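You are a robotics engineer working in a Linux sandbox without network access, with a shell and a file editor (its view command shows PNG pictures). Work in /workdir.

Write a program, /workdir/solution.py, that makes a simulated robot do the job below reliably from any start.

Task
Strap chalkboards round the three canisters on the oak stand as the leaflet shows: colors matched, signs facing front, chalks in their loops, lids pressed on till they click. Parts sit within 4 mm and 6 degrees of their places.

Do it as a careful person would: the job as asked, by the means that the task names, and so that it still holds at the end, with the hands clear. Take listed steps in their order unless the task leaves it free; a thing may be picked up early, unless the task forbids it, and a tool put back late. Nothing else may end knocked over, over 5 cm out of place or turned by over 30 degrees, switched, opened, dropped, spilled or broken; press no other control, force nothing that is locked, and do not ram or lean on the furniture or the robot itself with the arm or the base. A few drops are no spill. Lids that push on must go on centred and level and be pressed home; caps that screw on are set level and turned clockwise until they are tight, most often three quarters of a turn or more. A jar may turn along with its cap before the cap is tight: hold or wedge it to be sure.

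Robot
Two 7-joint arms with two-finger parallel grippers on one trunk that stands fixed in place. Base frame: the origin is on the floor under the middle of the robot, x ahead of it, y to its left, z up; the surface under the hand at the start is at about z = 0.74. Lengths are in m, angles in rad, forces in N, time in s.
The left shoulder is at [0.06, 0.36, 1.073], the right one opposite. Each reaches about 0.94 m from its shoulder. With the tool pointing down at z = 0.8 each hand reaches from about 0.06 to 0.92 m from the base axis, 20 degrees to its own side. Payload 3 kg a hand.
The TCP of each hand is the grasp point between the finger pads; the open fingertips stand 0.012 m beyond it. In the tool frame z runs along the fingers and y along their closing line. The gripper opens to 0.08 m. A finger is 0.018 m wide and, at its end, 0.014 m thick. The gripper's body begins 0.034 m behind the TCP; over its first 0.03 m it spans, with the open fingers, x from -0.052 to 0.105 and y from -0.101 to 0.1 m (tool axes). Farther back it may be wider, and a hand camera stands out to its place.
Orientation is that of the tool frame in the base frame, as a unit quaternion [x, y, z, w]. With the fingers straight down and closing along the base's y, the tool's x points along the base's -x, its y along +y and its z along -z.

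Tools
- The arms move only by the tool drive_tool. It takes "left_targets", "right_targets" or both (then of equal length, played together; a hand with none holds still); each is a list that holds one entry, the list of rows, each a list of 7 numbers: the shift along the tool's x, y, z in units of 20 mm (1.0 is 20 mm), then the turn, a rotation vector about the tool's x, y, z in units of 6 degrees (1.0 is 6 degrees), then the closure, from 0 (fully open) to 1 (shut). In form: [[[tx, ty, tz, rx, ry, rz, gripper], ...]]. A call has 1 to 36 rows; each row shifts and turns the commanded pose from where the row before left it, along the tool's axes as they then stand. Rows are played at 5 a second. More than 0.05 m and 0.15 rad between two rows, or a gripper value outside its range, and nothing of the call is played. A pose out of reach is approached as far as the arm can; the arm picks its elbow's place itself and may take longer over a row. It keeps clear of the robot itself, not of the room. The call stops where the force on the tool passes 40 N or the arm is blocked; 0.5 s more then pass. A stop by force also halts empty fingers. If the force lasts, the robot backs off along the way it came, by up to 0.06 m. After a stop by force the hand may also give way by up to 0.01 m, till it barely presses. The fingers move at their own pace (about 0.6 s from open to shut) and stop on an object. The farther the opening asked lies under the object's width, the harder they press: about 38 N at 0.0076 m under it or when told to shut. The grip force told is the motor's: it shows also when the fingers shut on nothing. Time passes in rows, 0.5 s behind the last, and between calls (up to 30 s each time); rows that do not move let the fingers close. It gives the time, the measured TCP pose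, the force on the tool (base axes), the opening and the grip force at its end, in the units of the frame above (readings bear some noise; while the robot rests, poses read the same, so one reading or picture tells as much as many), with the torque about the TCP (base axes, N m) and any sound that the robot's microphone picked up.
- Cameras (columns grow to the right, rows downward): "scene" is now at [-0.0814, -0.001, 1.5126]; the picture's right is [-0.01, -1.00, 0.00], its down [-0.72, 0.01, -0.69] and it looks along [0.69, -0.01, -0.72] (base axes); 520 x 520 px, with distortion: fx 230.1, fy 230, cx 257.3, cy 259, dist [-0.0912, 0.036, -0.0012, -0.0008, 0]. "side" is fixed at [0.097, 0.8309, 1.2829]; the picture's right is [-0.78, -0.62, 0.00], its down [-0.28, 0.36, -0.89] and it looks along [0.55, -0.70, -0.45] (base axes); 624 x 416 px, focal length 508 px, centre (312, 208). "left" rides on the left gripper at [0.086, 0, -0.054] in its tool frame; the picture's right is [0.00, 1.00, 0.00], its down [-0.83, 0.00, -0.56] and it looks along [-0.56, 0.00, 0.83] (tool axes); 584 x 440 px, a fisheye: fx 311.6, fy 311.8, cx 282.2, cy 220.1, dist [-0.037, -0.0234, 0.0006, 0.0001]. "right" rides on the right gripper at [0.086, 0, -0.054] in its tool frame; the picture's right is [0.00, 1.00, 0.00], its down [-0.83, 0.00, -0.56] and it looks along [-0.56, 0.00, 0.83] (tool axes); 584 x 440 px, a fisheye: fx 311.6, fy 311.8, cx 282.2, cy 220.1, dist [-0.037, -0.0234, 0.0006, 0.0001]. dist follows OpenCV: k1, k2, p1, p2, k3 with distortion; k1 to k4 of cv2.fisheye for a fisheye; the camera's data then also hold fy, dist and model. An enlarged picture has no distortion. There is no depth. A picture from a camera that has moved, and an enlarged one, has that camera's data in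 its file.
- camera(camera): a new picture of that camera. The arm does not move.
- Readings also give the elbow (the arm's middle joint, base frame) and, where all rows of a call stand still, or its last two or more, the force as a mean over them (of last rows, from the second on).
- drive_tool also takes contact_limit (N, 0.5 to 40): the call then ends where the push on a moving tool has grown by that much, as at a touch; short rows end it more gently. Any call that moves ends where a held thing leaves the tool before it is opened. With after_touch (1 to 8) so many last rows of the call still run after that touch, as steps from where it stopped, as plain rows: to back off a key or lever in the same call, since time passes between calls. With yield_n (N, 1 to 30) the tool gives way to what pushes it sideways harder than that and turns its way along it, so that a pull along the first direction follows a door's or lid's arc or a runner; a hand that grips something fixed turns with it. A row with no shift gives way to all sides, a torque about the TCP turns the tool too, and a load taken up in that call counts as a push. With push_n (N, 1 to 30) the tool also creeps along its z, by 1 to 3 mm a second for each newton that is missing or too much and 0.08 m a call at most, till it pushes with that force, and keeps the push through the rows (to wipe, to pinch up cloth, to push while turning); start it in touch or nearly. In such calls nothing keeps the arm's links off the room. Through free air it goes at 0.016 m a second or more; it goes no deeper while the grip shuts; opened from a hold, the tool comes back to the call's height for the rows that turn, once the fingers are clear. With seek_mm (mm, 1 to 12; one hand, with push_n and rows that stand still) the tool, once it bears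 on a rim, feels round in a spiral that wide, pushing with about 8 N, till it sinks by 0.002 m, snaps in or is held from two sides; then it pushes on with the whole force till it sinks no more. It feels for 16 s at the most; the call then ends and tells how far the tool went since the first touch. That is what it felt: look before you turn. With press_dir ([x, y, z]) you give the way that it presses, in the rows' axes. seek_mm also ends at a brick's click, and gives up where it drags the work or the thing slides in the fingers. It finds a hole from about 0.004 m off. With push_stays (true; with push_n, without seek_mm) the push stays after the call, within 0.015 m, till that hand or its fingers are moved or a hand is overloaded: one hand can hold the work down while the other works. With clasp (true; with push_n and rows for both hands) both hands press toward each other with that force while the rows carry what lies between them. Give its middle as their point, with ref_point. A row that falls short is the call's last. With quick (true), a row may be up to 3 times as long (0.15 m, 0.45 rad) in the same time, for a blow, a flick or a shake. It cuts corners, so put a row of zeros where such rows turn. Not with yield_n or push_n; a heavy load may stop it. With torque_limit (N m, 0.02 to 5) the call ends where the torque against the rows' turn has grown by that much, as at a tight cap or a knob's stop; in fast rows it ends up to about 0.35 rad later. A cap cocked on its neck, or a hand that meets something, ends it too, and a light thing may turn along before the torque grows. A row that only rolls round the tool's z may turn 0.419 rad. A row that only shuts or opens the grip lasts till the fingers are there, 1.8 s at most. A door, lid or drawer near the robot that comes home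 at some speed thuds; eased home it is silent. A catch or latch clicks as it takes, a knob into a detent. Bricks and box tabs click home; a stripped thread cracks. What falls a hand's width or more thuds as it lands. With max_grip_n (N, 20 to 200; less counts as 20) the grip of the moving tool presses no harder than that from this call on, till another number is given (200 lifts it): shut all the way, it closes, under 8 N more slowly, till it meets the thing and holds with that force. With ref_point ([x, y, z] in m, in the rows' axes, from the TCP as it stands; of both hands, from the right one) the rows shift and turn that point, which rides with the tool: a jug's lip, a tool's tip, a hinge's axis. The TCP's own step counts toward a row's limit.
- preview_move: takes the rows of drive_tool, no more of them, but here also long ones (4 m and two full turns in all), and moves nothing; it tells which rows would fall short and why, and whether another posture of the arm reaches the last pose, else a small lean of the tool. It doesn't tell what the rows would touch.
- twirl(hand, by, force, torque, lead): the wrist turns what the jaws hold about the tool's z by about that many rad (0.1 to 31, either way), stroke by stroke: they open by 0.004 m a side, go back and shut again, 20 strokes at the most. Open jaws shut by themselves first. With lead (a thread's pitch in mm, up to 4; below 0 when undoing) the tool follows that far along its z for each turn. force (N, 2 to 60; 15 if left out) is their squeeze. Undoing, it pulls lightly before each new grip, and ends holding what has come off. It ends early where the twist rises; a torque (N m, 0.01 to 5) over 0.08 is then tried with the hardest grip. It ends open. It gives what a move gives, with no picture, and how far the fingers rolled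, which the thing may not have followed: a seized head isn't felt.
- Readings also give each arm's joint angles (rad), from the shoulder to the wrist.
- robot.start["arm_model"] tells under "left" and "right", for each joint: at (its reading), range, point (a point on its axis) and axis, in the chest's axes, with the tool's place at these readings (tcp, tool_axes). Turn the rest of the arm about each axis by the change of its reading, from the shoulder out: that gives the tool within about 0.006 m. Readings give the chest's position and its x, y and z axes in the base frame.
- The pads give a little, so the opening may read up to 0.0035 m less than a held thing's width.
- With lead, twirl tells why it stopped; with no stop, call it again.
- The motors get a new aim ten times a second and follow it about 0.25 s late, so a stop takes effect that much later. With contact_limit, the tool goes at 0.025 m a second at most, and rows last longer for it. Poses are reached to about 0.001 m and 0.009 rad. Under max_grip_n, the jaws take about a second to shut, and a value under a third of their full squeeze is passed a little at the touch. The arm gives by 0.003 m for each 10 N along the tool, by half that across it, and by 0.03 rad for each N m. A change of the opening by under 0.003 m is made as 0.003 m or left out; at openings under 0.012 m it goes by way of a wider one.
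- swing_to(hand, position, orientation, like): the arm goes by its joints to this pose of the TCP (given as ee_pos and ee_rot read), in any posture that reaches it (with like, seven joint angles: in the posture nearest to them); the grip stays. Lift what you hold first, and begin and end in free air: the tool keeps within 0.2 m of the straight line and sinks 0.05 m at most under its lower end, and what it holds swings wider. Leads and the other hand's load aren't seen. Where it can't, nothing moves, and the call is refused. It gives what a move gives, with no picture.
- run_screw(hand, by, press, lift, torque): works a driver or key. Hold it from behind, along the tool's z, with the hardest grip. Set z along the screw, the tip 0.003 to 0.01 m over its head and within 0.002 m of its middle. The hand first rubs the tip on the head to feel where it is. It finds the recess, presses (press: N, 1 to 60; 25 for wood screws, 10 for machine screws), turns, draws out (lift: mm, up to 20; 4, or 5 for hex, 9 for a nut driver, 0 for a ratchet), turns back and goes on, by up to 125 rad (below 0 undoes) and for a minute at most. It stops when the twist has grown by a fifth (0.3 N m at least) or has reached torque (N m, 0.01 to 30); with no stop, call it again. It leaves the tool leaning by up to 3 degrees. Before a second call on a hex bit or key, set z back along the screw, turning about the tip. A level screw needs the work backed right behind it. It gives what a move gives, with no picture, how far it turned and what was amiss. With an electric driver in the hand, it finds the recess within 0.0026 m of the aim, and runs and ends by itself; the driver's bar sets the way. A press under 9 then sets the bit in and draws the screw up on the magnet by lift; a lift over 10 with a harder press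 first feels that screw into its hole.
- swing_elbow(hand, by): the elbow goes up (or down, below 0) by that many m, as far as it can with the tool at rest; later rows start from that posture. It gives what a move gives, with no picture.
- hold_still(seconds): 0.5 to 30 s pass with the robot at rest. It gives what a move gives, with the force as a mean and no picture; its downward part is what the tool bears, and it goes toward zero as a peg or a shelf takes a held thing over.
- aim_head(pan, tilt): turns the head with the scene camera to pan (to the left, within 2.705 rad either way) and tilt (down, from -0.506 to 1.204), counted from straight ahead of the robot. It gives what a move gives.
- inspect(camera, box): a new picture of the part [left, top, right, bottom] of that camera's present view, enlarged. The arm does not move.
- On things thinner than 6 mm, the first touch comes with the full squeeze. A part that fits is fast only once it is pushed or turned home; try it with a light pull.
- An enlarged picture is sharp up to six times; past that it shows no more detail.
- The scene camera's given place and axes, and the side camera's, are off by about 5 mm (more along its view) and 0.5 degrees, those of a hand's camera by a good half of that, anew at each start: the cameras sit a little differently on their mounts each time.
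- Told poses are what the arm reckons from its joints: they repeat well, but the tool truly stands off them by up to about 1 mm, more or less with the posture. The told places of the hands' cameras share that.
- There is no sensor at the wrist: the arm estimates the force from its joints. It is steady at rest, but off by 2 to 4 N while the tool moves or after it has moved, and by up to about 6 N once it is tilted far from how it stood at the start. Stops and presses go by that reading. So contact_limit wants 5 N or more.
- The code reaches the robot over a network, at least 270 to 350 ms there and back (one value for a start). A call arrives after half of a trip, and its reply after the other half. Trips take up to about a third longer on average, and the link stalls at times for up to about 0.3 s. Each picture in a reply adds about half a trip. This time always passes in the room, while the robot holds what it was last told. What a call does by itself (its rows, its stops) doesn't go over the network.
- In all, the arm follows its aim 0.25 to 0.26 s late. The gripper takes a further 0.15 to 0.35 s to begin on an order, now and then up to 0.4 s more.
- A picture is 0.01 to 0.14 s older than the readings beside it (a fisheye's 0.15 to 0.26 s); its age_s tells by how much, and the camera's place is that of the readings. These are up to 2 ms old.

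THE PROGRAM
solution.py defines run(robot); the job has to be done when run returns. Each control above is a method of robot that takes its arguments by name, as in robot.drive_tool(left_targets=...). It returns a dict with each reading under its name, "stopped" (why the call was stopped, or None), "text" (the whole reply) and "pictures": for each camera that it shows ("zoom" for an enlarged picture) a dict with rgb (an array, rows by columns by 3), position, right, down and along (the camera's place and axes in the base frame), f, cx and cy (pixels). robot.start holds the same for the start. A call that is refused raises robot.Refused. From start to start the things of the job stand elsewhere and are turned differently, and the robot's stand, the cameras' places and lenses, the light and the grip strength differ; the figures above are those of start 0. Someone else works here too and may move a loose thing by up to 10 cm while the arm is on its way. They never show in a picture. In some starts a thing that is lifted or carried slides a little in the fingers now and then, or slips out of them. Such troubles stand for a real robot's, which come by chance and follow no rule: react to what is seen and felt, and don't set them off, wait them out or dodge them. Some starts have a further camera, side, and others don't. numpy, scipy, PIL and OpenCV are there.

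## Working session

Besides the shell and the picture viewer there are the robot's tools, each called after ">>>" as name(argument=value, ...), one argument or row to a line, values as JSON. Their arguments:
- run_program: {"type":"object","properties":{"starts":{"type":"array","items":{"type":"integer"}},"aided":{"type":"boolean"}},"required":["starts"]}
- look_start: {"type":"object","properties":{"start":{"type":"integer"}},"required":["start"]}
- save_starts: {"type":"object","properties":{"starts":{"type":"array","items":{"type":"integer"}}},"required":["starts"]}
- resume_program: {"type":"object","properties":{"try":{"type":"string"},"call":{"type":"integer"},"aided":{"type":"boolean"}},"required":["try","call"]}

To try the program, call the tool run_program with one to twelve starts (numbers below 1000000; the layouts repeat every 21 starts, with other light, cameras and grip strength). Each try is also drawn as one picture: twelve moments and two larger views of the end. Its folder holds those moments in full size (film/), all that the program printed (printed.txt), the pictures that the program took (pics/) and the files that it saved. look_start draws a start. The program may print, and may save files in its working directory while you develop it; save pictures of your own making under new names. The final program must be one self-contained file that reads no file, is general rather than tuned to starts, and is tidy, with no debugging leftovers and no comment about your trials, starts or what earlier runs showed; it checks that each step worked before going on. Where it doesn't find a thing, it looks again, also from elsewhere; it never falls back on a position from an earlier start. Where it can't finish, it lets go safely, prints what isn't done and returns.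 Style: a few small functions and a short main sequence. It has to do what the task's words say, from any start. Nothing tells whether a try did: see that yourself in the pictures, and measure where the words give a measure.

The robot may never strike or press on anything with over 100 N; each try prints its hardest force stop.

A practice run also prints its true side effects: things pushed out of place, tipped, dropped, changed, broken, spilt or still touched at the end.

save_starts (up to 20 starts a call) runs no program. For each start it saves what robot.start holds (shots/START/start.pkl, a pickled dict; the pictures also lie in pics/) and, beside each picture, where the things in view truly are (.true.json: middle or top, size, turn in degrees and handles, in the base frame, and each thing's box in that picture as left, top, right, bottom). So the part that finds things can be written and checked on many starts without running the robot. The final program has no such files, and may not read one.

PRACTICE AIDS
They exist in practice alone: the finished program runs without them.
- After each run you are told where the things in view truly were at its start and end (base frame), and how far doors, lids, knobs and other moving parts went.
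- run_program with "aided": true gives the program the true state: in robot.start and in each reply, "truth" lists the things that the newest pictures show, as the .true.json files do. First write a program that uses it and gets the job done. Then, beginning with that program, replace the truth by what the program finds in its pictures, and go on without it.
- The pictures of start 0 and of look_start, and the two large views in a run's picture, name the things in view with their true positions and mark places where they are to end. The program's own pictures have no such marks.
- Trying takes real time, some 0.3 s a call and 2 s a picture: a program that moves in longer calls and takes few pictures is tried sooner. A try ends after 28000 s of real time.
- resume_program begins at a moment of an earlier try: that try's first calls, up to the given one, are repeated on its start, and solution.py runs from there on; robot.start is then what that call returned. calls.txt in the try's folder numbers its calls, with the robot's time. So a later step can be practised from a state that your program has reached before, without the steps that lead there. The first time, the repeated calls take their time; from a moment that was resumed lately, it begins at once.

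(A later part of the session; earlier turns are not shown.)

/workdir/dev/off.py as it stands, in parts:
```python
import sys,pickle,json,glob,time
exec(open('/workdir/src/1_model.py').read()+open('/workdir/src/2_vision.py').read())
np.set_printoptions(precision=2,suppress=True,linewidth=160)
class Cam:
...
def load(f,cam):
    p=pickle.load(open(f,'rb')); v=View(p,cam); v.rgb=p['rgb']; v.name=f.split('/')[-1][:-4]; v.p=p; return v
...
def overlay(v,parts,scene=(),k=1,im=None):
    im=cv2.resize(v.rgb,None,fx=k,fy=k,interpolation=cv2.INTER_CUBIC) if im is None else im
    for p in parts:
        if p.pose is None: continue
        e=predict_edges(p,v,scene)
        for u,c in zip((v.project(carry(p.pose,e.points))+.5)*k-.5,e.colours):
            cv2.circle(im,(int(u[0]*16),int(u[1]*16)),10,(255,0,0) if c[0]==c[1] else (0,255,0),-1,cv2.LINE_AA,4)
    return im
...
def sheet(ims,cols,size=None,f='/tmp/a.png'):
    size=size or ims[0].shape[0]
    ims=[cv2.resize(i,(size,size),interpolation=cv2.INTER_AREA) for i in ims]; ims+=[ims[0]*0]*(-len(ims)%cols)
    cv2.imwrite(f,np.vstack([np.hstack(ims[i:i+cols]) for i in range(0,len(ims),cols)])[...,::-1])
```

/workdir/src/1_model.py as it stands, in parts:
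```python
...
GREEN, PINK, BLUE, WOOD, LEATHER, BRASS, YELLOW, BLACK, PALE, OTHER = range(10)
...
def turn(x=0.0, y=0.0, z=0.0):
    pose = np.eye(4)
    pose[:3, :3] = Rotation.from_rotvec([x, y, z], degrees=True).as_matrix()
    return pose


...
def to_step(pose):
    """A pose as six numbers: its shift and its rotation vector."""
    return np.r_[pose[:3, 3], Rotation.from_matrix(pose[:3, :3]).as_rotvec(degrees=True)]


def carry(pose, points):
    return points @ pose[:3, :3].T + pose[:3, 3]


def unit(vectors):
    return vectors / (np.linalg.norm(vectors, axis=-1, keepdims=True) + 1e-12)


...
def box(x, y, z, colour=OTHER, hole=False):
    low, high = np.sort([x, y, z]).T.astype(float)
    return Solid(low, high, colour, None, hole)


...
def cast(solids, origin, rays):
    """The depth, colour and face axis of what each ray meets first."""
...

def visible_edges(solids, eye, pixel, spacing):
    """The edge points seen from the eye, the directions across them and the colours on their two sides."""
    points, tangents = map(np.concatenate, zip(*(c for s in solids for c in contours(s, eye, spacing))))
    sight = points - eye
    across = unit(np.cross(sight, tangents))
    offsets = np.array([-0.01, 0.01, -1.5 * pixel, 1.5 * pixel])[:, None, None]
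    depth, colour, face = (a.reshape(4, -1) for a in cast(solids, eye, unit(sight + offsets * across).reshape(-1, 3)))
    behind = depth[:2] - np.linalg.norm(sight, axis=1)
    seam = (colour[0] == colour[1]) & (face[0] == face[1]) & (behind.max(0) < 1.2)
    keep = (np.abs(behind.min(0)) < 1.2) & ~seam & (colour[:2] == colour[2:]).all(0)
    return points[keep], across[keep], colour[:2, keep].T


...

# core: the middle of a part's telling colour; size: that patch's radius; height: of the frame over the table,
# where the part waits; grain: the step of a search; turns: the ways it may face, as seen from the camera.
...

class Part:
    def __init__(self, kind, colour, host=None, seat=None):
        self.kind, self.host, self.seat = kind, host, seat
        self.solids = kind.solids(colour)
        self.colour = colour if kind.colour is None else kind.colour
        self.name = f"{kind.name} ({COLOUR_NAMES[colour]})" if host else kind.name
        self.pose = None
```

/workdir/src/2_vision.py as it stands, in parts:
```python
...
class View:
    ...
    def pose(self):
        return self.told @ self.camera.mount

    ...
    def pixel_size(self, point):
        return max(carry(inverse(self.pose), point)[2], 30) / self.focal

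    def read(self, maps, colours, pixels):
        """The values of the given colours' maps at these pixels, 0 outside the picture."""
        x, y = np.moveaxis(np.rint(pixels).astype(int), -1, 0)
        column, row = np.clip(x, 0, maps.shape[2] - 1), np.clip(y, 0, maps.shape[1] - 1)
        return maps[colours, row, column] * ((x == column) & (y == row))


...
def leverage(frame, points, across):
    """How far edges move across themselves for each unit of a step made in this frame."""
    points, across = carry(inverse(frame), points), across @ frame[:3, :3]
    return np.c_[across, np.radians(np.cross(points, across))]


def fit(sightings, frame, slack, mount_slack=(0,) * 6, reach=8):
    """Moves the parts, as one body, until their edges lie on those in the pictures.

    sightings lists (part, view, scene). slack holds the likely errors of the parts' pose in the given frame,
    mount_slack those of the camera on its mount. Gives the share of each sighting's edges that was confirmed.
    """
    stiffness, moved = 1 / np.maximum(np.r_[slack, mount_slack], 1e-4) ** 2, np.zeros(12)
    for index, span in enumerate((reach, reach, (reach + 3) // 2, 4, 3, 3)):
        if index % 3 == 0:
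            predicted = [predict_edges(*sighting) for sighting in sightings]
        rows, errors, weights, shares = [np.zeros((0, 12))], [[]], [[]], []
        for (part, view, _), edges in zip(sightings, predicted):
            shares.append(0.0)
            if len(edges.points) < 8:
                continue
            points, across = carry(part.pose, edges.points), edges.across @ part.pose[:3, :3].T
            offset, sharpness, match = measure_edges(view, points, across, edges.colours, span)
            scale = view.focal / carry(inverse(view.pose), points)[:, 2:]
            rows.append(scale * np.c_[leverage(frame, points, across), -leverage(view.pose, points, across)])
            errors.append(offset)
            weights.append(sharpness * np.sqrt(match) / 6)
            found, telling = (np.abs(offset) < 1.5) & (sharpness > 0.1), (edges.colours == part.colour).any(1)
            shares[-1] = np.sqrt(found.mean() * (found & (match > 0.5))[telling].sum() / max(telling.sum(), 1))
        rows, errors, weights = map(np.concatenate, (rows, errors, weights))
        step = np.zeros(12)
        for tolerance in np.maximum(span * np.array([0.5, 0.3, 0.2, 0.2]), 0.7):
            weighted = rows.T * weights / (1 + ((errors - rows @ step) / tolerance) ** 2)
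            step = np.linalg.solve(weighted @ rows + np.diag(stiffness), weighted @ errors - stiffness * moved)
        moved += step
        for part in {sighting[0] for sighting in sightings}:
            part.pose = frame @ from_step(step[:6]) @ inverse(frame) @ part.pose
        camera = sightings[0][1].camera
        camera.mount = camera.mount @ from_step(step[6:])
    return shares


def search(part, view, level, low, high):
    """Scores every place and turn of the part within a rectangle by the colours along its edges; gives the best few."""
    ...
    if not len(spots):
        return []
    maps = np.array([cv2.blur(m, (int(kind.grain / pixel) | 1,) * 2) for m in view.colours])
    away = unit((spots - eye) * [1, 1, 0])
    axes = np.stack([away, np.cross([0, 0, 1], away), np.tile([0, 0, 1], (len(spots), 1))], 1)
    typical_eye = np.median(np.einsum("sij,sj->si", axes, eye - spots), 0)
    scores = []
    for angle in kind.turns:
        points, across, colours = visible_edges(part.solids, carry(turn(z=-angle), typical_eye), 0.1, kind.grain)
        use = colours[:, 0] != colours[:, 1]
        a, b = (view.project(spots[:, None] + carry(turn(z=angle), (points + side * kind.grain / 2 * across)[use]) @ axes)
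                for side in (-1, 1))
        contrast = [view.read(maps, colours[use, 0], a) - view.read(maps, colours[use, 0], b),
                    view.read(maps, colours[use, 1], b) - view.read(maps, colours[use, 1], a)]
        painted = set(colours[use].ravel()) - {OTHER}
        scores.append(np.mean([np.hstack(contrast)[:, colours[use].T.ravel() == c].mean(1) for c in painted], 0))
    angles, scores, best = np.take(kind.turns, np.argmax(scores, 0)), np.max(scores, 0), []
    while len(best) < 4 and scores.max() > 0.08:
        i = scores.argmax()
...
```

View /tmp/a.png

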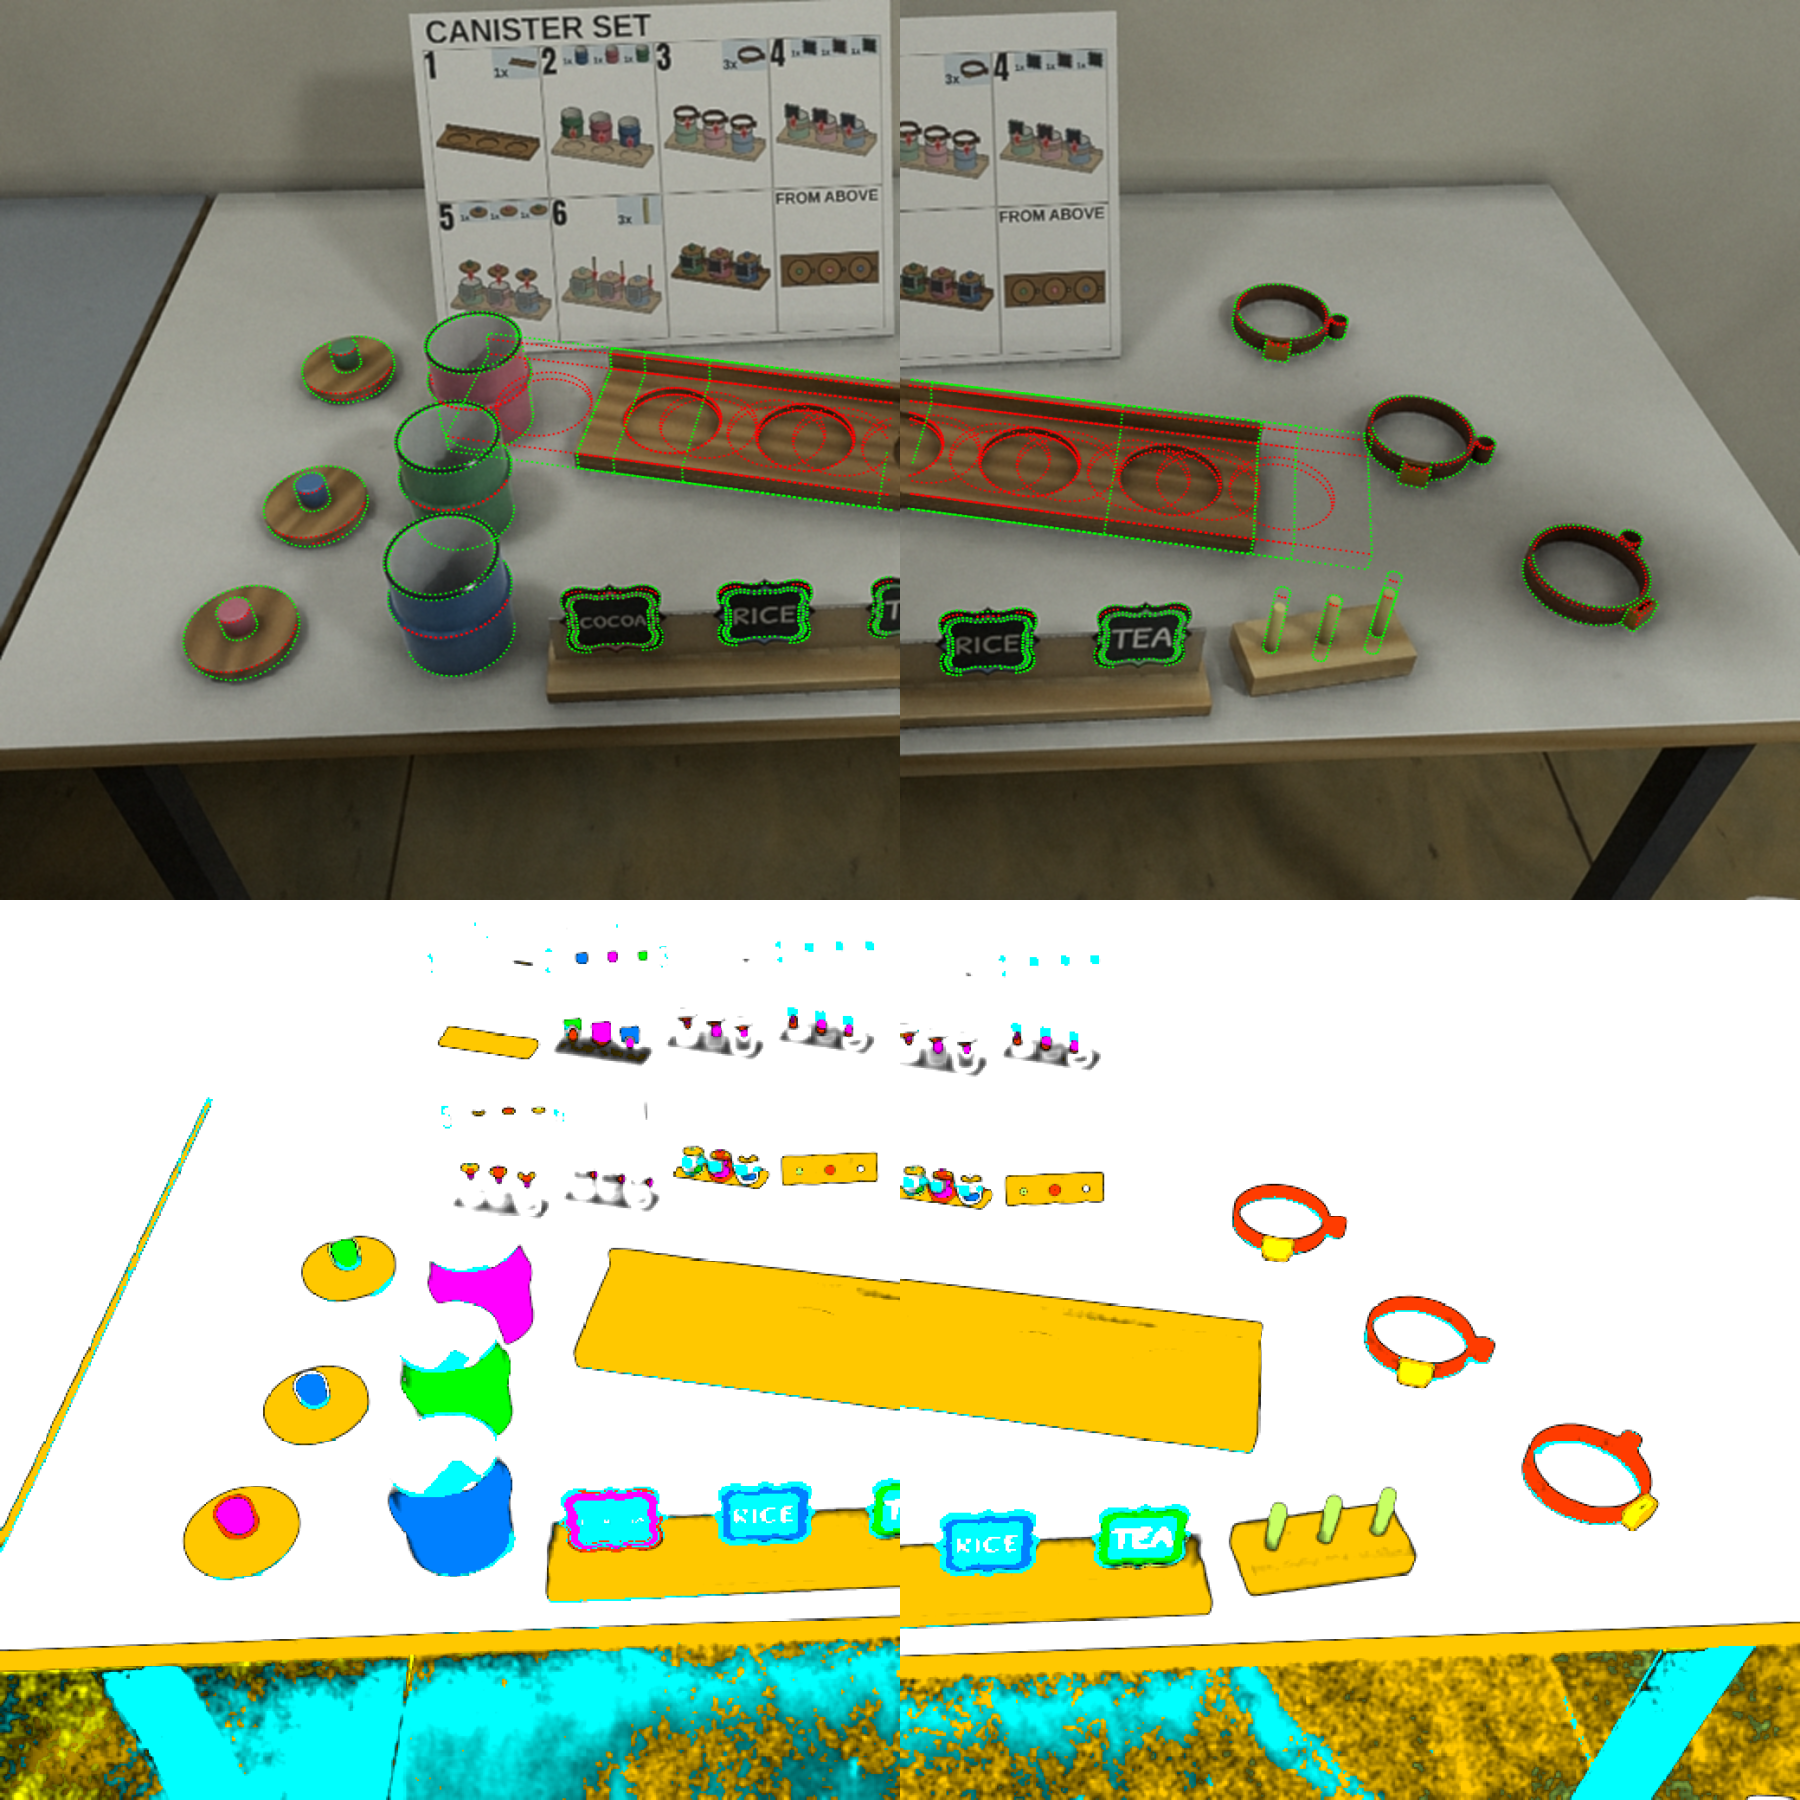

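```bash
cd /workdir; python3 - <<'E'
import re
m=open('src/1_model.py').read(); v=open('src/2_vision.py').read()
m=m.replace('''def visible_edges(solids, eye, pixel, spacing):''','''def visible_edges(solids, eye, pixel, spacing, support=()):''')
m=m.replace('''    depth, colour, face = (a.reshape(4, -1) for a in cast(solids, eye, unit(sight + offsets * across).reshape(-1, 3)))
''','''    rays = unit(sight + offsets * across).reshape(-1, 3)
    depth, colour, face = (a.reshape(4, -1) for a in cast([*solids, *support], eye, rays))
''')
a=m.index('# core: the middle'); b=m.index('class Part')
m=m[:a]+'''RACK = [box((-58, 58), (2.5, 4.5), (-60, -1)), box((-58, 58), (-32, 38), (-60, -40))]
HOLDER = [box((-24, 24), (-24, 24), (-5, 20))]

# core, size: height and radius of the patch with the part's telling colour; grain: the step of a search;
# turns: the ways it may face, as seen from the camera; height, support: how and on what it waits.
Kind = namedtuple("Kind", "name solids colour core size grain turns height support", defaults=([0], 0, ()))
STAND = Kind("stand", stand_solids, WOOD, 18, 50, 12, range(0, 360, 5))
CANISTER = Kind("canister", canister_solids, None, 30, 35, 4)
STRAP = Kind("strap", strap_solids, LEATHER, 9, 55, 4, range(0, 360, 10))
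BOARD = Kind("chalkboard", board_solids, None, 0, 32, 3, range(-140, -39, 10), 60, RACK)
LID = Kind("lid", lid_solids, None, 27, 10, 4)
CHALK = Kind("chalk", chalk_solids, YELLOW, 45, 8, 2, [0], 5, HOLDER)


'''+m[b:]
v=v.replace('''        points, across, colours = visible_edges(part.solids, carry(turn(z=-angle), typical_eye), 0.1, kind.grain)
        use = colours[:, 0] != colours[:, 1]
''','''        points, across, colours = visible_edges(part.solids, carry(turn(z=-angle), typical_eye), 0.1, kind.grain, kind.support)
        use = np.flatnonzero(colours[:, 0] != colours[:, 1])
        use = use[::len(use) // 120 + 1]
''')
v=v.replace('''    mount_slack those of the camera on its mount. Gives the share of each sighting's edges that was confirmed.''','''    mount_slack those of the camera on its mount. Gives the share of the expected edges that the pictures confirm.''')
v=v.replace('''        rows, errors, weights, shares = [np.zeros((0, 12))], [[]], [[]], []
        for (part, view, _), edges in zip(sightings, predicted):
            shares.append(0.0)
            if len(edges.points) < 8:
                continue
''','''        measured = []
        for (part, view, _), edges in zip(sightings, predicted):
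            if len(edges.points) < 8:
                continue
''')
a=v.index('            rows.append(scale'); b=v.index('        step = np.zeros(12)')
v=v[:a]+'''            rows = scale * np.c_[leverage(frame, points, across), -leverage(view.pose, points, across)]
            measured.append((rows, offset, sharpness, match, (edges.colours == part.colour).any(1)))
        if not measured:
            return 0.0
        rows, errors, sharpness, match, telling = map(np.concatenate, zip(*measured))
        weights = sharpness * np.sqrt(match) / 6
'''+v[b:]
v=v.replace('''    return shares
''','''    found = (np.abs(errors) < 1.5) & (sharpness > 0.1)
    return np.sqrt(found.mean() * (found & (match > 0.5))[telling].sum() / max(telling.sum(), 1))
''')
open('src/1_model.py','w').write(m); open('src/2_vision.py','w').write(v)
E
cat > /tmp/t2.py <<'E'
exec(open('/workdir/dev/off.py').read())
M=pickle.load(open('/workdir/dev/mounts.pkl','rb')); 
ims=[]
for run in('runs/006_start6','runs/006_start12'):
  for hand,name,kind,col in(('right','strap',STRAP,GREEN),('left','can',CANISTER,BLUE),('left','lid',LID,PINK),('right','board',BOARD,GREEN),('right','chalk',CHALK,GREEN),('right','pocket',STAND,GREEN)):
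    key=[k for k in M if run in k[0] and k[1]==hand][0]; m=M[key]; m=np.array([m[k] for k in 'mx my mz rx ry rz'.split()]) if isinstance(m,dict) else m
    cam=Cam(m); V=[load(f,cam) for f in sorted(glob.glob(f'/workdir/{run}/{hand}_{name}_?.pkl'))]
    print(run,name,'old mount',to_step(cam.mount))
    R=[]
    for v in V:
        p=Part(kind,col,True); t=time.time()
        if R: c=R[0].pose[:2,3]; C=search(p,v,740+kind.height,c-24,c+24)
        else: C=search(p,v,740+kind.height,(350,-850),(1100,700))
        best=None
        for s,P in C[:4]:
            q=Part(kind,col,True); q.pose=P
            q.sh=fit([(q,v,[(kind.support,P)])],P,(10,10,1,.3,.3,10),reach=int(max(6,kind.grain/v.pixel_size(P[:3,3]))))
            if best is None or q.sh>best.sh+.05: best=q; best.s=s
        if best is None: print('   none'); continue
        R.append(best); print('  ',v.name,round(best.s,2),to_step(best.pose)[[0,1,2,5]],round(best.sh,2),round(time.time()-t,2))
    if kind in(STRAP,CANISTER,LID):
        for sub in(range(len(V)),[0,1,2,3,4],[0,2,4,6,8]):
            cam.mount=np.eye(4); q=R[0]; P0=q.pose.copy()
            for r in(24,6): sh=fit([(q,V[i],()) for i in sub],q.pose,(20,20,20,.3,.3,10),(3,3,4,.4,.4,.4),reach=r)
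            print('  cal',list(sub),to_step(cam.mount),to_step(q.pose)[:3],round(sh,2))
    if '006_start6' in run: ims+= [overlay(V[i],[R[i]],[(kind.support,R[i].pose)]) for i in(0,2)]
sheet(ims,4,500)
E
python3 /tmp/t2.py
```

```text
runs/006_start6 strap old mount [-1.82  0.73 -6.    0.03 -0.22  0.34]
   right_strap_0 0.44 [ 584.01 -499.82  739.52  -58.04] 0.92 0.89
   right_strap_1 0.55 [ 583.76 -499.91  739.54  -57.89] 0.93 0.23
   right_strap_2 0.5 [ 583.99 -499.71  739.77  -57.93] 0.91 0.26
   right_strap_3 0.79 [ 583.74 -499.5   739.26  -57.99] 0.92 0.26
   right_strap_4 0.78 [ 583.71 -499.73  739.4   -57.99] 0.91 0.25
   right_strap_5 0.54 [ 583.84 -499.66  739.69  -57.97] 0.92 0.26
   right_strap_6 0.7 [ 583.84 -499.78  739.55  -57.95] 0.91 0.3
   right_strap_7 0.68 [ 583.88 -499.39  739.31  -57.98] 0.89 0.28
   right_strap_8 0.69 [ 584.03 -499.86  739.5   -58.01] 0.91 0.29
   right_strap_9 0.83 [ 583.86 -499.72  739.65  -58.08] 0.88 0.28
  cal [0, 1, 2, 3, 4, 5, 6, 7, 8, 9] [-1.68  0.74 -6.2   0.03 -0.26  0.55] [ 583.9  -499.78  739.72] 0.91
  cal [0, 1, 2, 3, 4] [-2.86  1.11 -6.47  0.1   0.04  0.08] [ 583.8  -499.88  739.93] 0.92
  cal [0, 2, 4, 6, 8] [-2.81  0.75 -5.94  0.07  0.03  0.23] [ 583.91 -499.81  739.43] 0.91
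runs/006_start6 can old mount [-1.51  2.    0.92  0.2  -0.    0.11]
   left_can_0 0.61 [535.94 185.91 739.96   0.79] 0.83 0.21
   none
   left_can_2 0.73 [535.95 185.95 740.15 -48.97] 0.7 0.06
   left_can_3 0.71 [536.04 186.05 739.81 -89.25] 0.81 0.06
   left_can_4 0.55 [ 536.17  186.01  740.19 -133.61] 0.76 0.06
   left_can_5 0.74 [ 536.2   185.84  740.17 -178.97] 0.8 0.06
   none
   left_can_7 0.56 [535.79 186.31 740.12 -89.37] 0.78 0.06
   left_can_8 0.69 [535.89 185.86 740.08  45.33] 0.78 0.06
   left_can_9 0.68 [535.94 186.06 739.91   0.51] 0.78 0.06
  cal [0, 1, 2, 3, 4, 5, 6, 7, 8, 9] [-1.55  1.99  0.97  0.19  0.01  0.12] [535.94 185.98 739.96] 0.79
  cal [0, 1, 2, 3, 4] [-1.54  2.11  0.84  0.19  0.01  0.12] [536.04 185.91 740.12] 0.79
  cal [0, 2, 4, 6, 8] [-1.55  1.87  1.03  0.18  0.02  0.11] [535.96 185.96 739.89] 0.79
runs/006_start6 lid old mount [-1.51  2.    0.92  0.2  -0.    0.11]
   left_lid_0 0.69 [537.98 344.74 738.96   0.86] 0.64 0.03
   left_lid_1 0.87 [537.58 344.68 738.93   2.22] 0.59 0.03
   left_lid_2 0.73 [537.43 344.79 739.11 -48.55] 0.68 0.03
   left_lid_3 0.66 [537.77 344.69 739.15 -89.25] 0.6 0.03
   left_lid_4 0.62 [ 537.86  344.85  739.3  -133.81] 0.45 0.03
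   left_lid_5 0.72 [ 538.08  344.71  739.11 -179.19] 0.66 0.03
   left_lid_6 0.85 [ 538.02  344.55  739.37 -176.74] 0.49 0.03
   left_lid_7 0.61 [537.78 344.73 739.02 -89.59] 0.5 0.04
   left_lid_8 0.75 [537.62 344.67 738.69  45.01] 0.65 0.04
   left_lid_9 0.66 [538.5  344.71 738.64   0.68] 0.54 0.04
  cal [0, 1, 2, 3, 4, 5, 6, 7, 8, 9] [-1.59  2.46  0.58  0.25  0.01  0.17] [537.74 344.65 739.39] 0.54
  cal [0, 1, 2, 3, 4] [-0.62  2.91  0.14  0.34 -0.22  0.33] [537.78 344.74 739.79] 0.57
  cal [0, 2, 4, 6, 8] [-1.28  2.25  0.47  0.15 -0.08  0.33] [537.61 344.6  739.7 ] 0.56
runs/006_start6 board old mount [-1.82  0.73 -6.    0.03 -0.22  0.34]
   right_board_0 0.49 [ 497.06 -143.24  800.57  -89.75] 0.63 0.68
   none
   none
   none
   none
   none
   none
   noneTraceback (most recent call last):
  File "/tmp/t2.py", line 26, in <module>
    if '006_start6' in run: ims+= [overlay(V[i],[R[i]],[(kind.support,R[i].pose)]) for i in(0,2)]
                                                 ~^^^
IndexError: list index out of range
```

View /tmp/a.png

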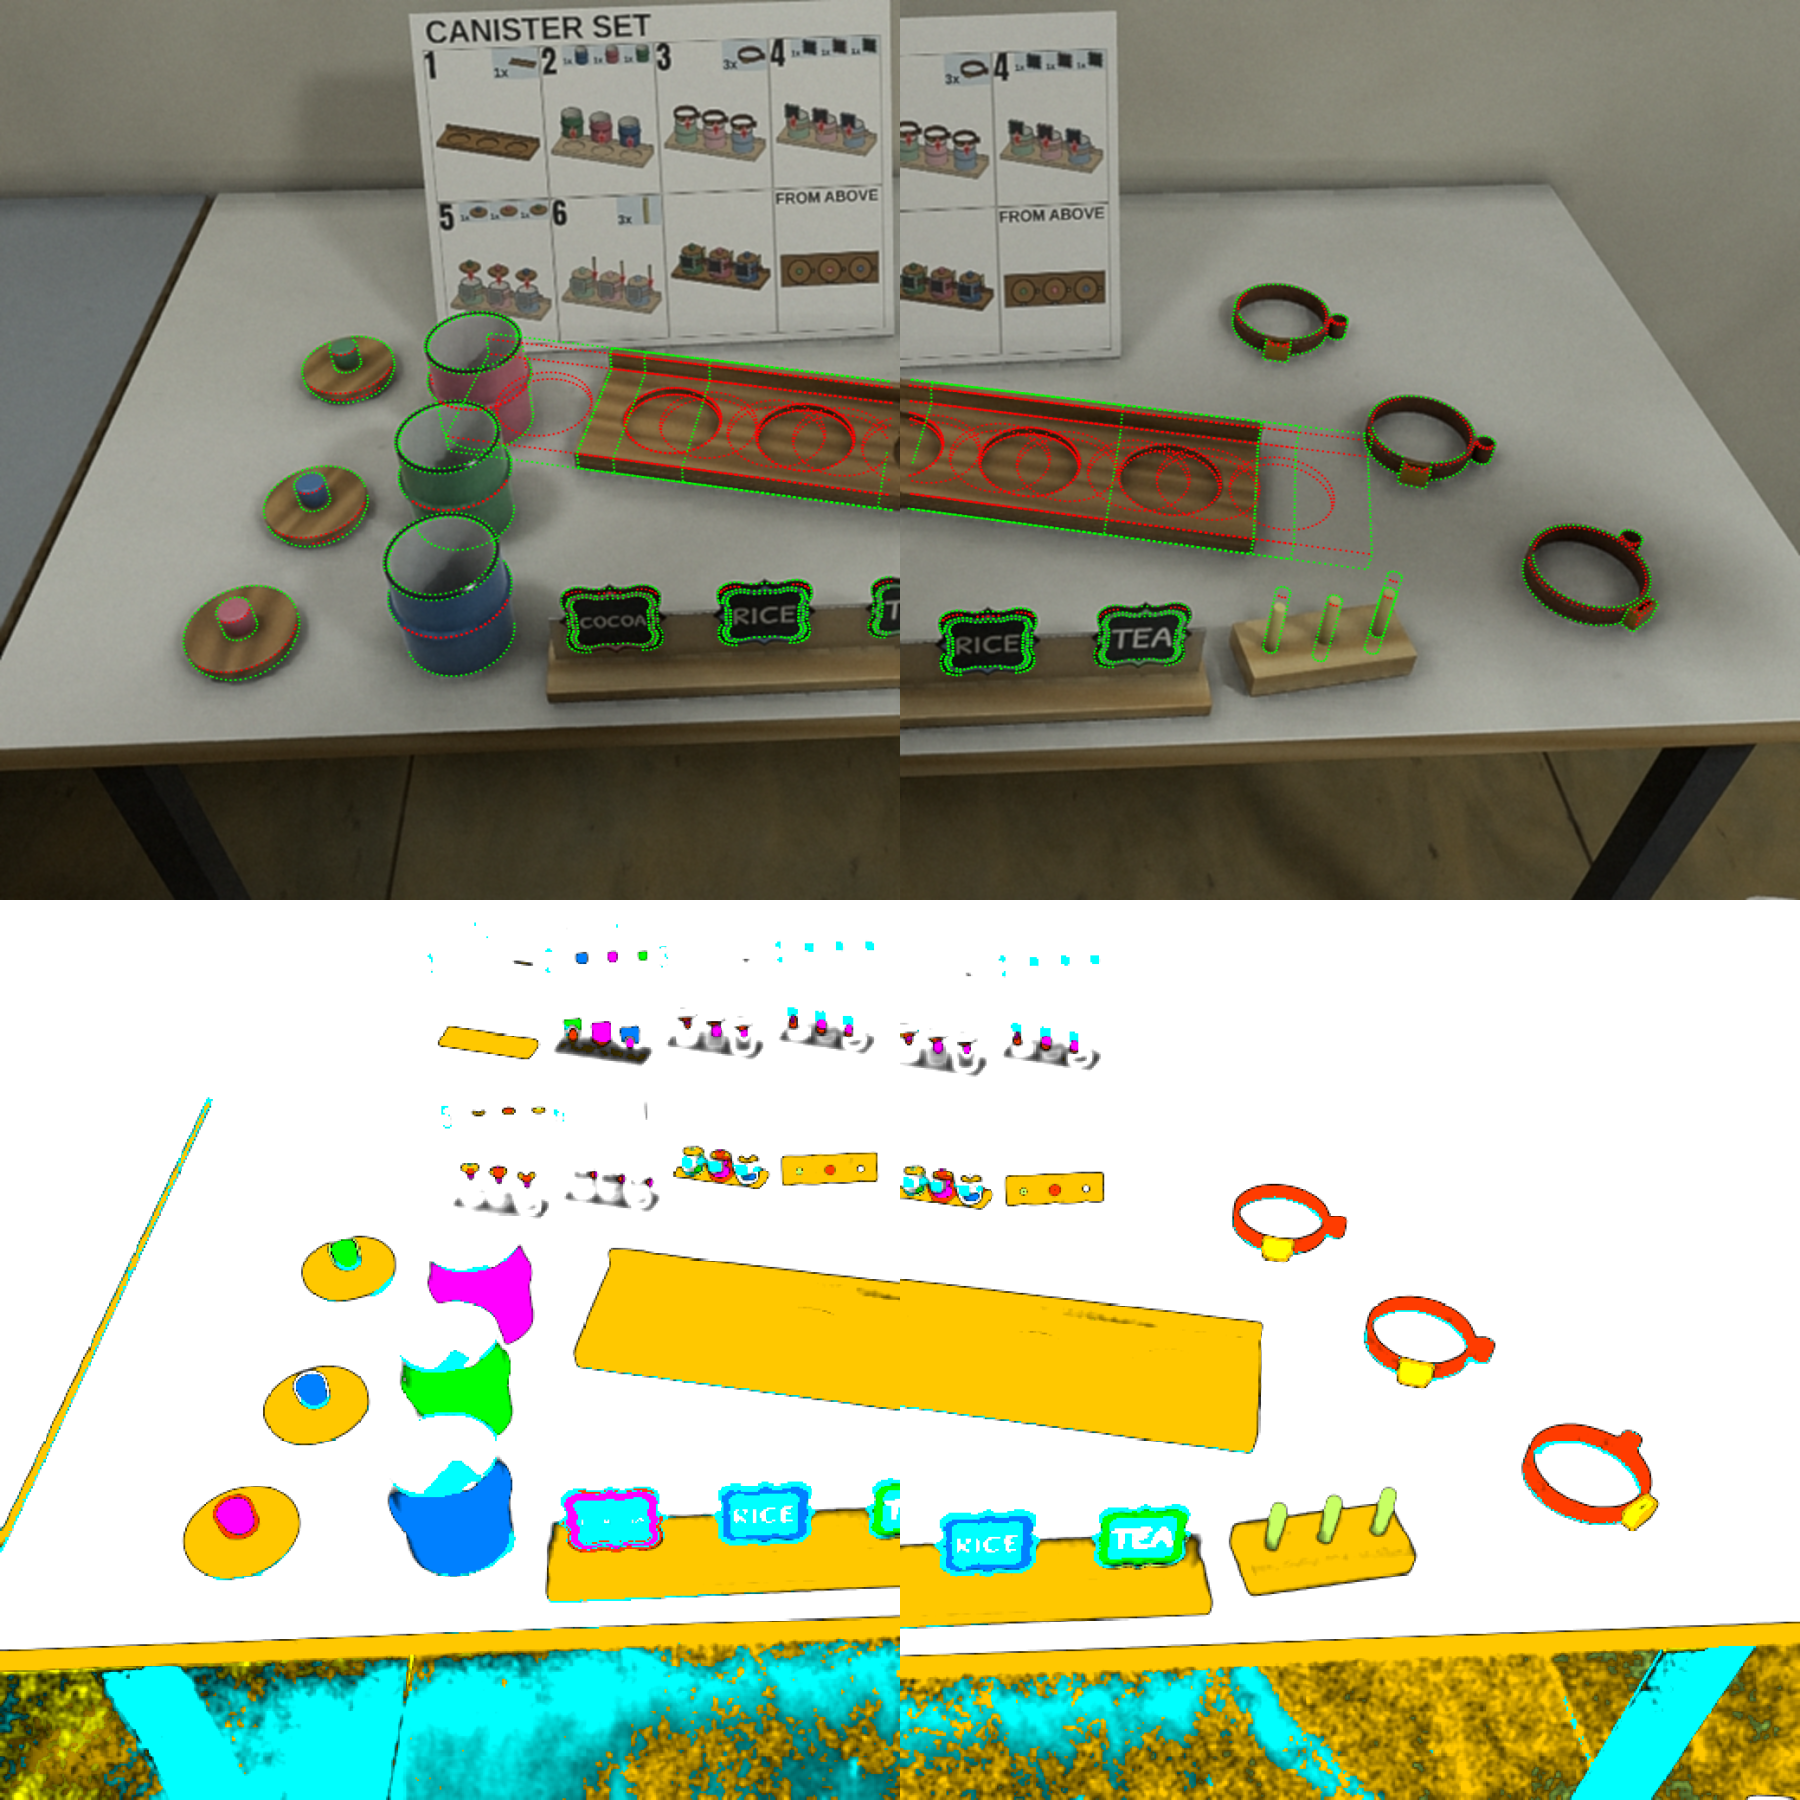

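```bash
cd /workdir; sed -i 's/canister_solids, None, 30, 35, 4/canister_solids, None, 50, 55, 4/' src/1_model.py
python3 - <<'E'
s=open('/tmp/t2.py').read()
s=s.replace("if best is None: print('   none'); continue","if best is None: print('   none'); R.append(R[0]); continue")
s=s.replace("for run in('runs/006_start6','runs/006_start12'):","for run in('runs/006_start6',):").replace("(('right','strap',STRAP,GREEN),('left','can',CANISTER,BLUE),('left','lid',LID,PINK),","(('left','can',CANISTER,BLUE),('left','lid',LID,PINK),").replace("if kind in(STRAP,CANISTER,LID):","if 0:").replace("for i in(0,2)]","for i in(0,1,2)]").replace("sheet(ims,4,500)","sheet(ims,5,400)")
open('/tmp/t2.py','w').write(s)
E
rm /tmp/a.png; python3 /tmp/t2.py | grep -v left_
```

```text
runs/006_start6 can old mount [-1.51  2.    0.92  0.2  -0.    0.11]
   none
   none
runs/006_start6 lid old mount [-1.51  2.    0.92  0.2  -0.    0.11]
runs/006_start6 board old mount [-1.82  0.73 -6.    0.03 -0.22  0.34]
   right_board_0 0.49 [ 497.06 -143.24  800.57  -89.75] 0.63 0.79
   none
   none
   none
   none
   none
   none
   none
runs/006_start6 chalk old mount [-1.82  0.73 -6.    0.03 -0.22  0.34]
   right_chalk_0 0.93 [ 516.89 -279.94  744.77    0.65] 0.93 0.05
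   right_chalk_1 0.81 [ 517.97 -280.05  744.9     3.36] 0.72 0.02
   right_chalk_2 0.54 [ 518.22 -281.06  744.69   90.57] 0.88 0.02
   right_chalk_3 0.82 [ 518.74 -279.93  744.58 -178.73] 0.82 0.02
   right_chalk_4 0.44 [ 517.95 -281.14  744.76   90.75] 0.76 0.02
runs/006_start6 pocket old mount [-1.82  0.73 -6.    0.03 -0.22  0.34]
   right_pocket_0 0.3 [ 697.71 -198.25  738.44 -103.23] 0.61 0.82
   right_pocket_1 0.29 [ 696.13 -199.56  740.14 -103.23] 0.7 0.42
   right_pocket_2 0.43 [ 702.14 -191.9   731.55   76.72] 0.39 0.54
   right_pocket_3 0.3 [ 695.95 -199.09  740.37 -103.15] 0.54 0.5
   right_pocket_4 0.31 [ 696.06 -199.22  740.35 -103.25] 0.73 0.49
   right_pocket_5 0.29 [ 697.3  -198.03  739.09 -102.97] 0.65 0.57
```

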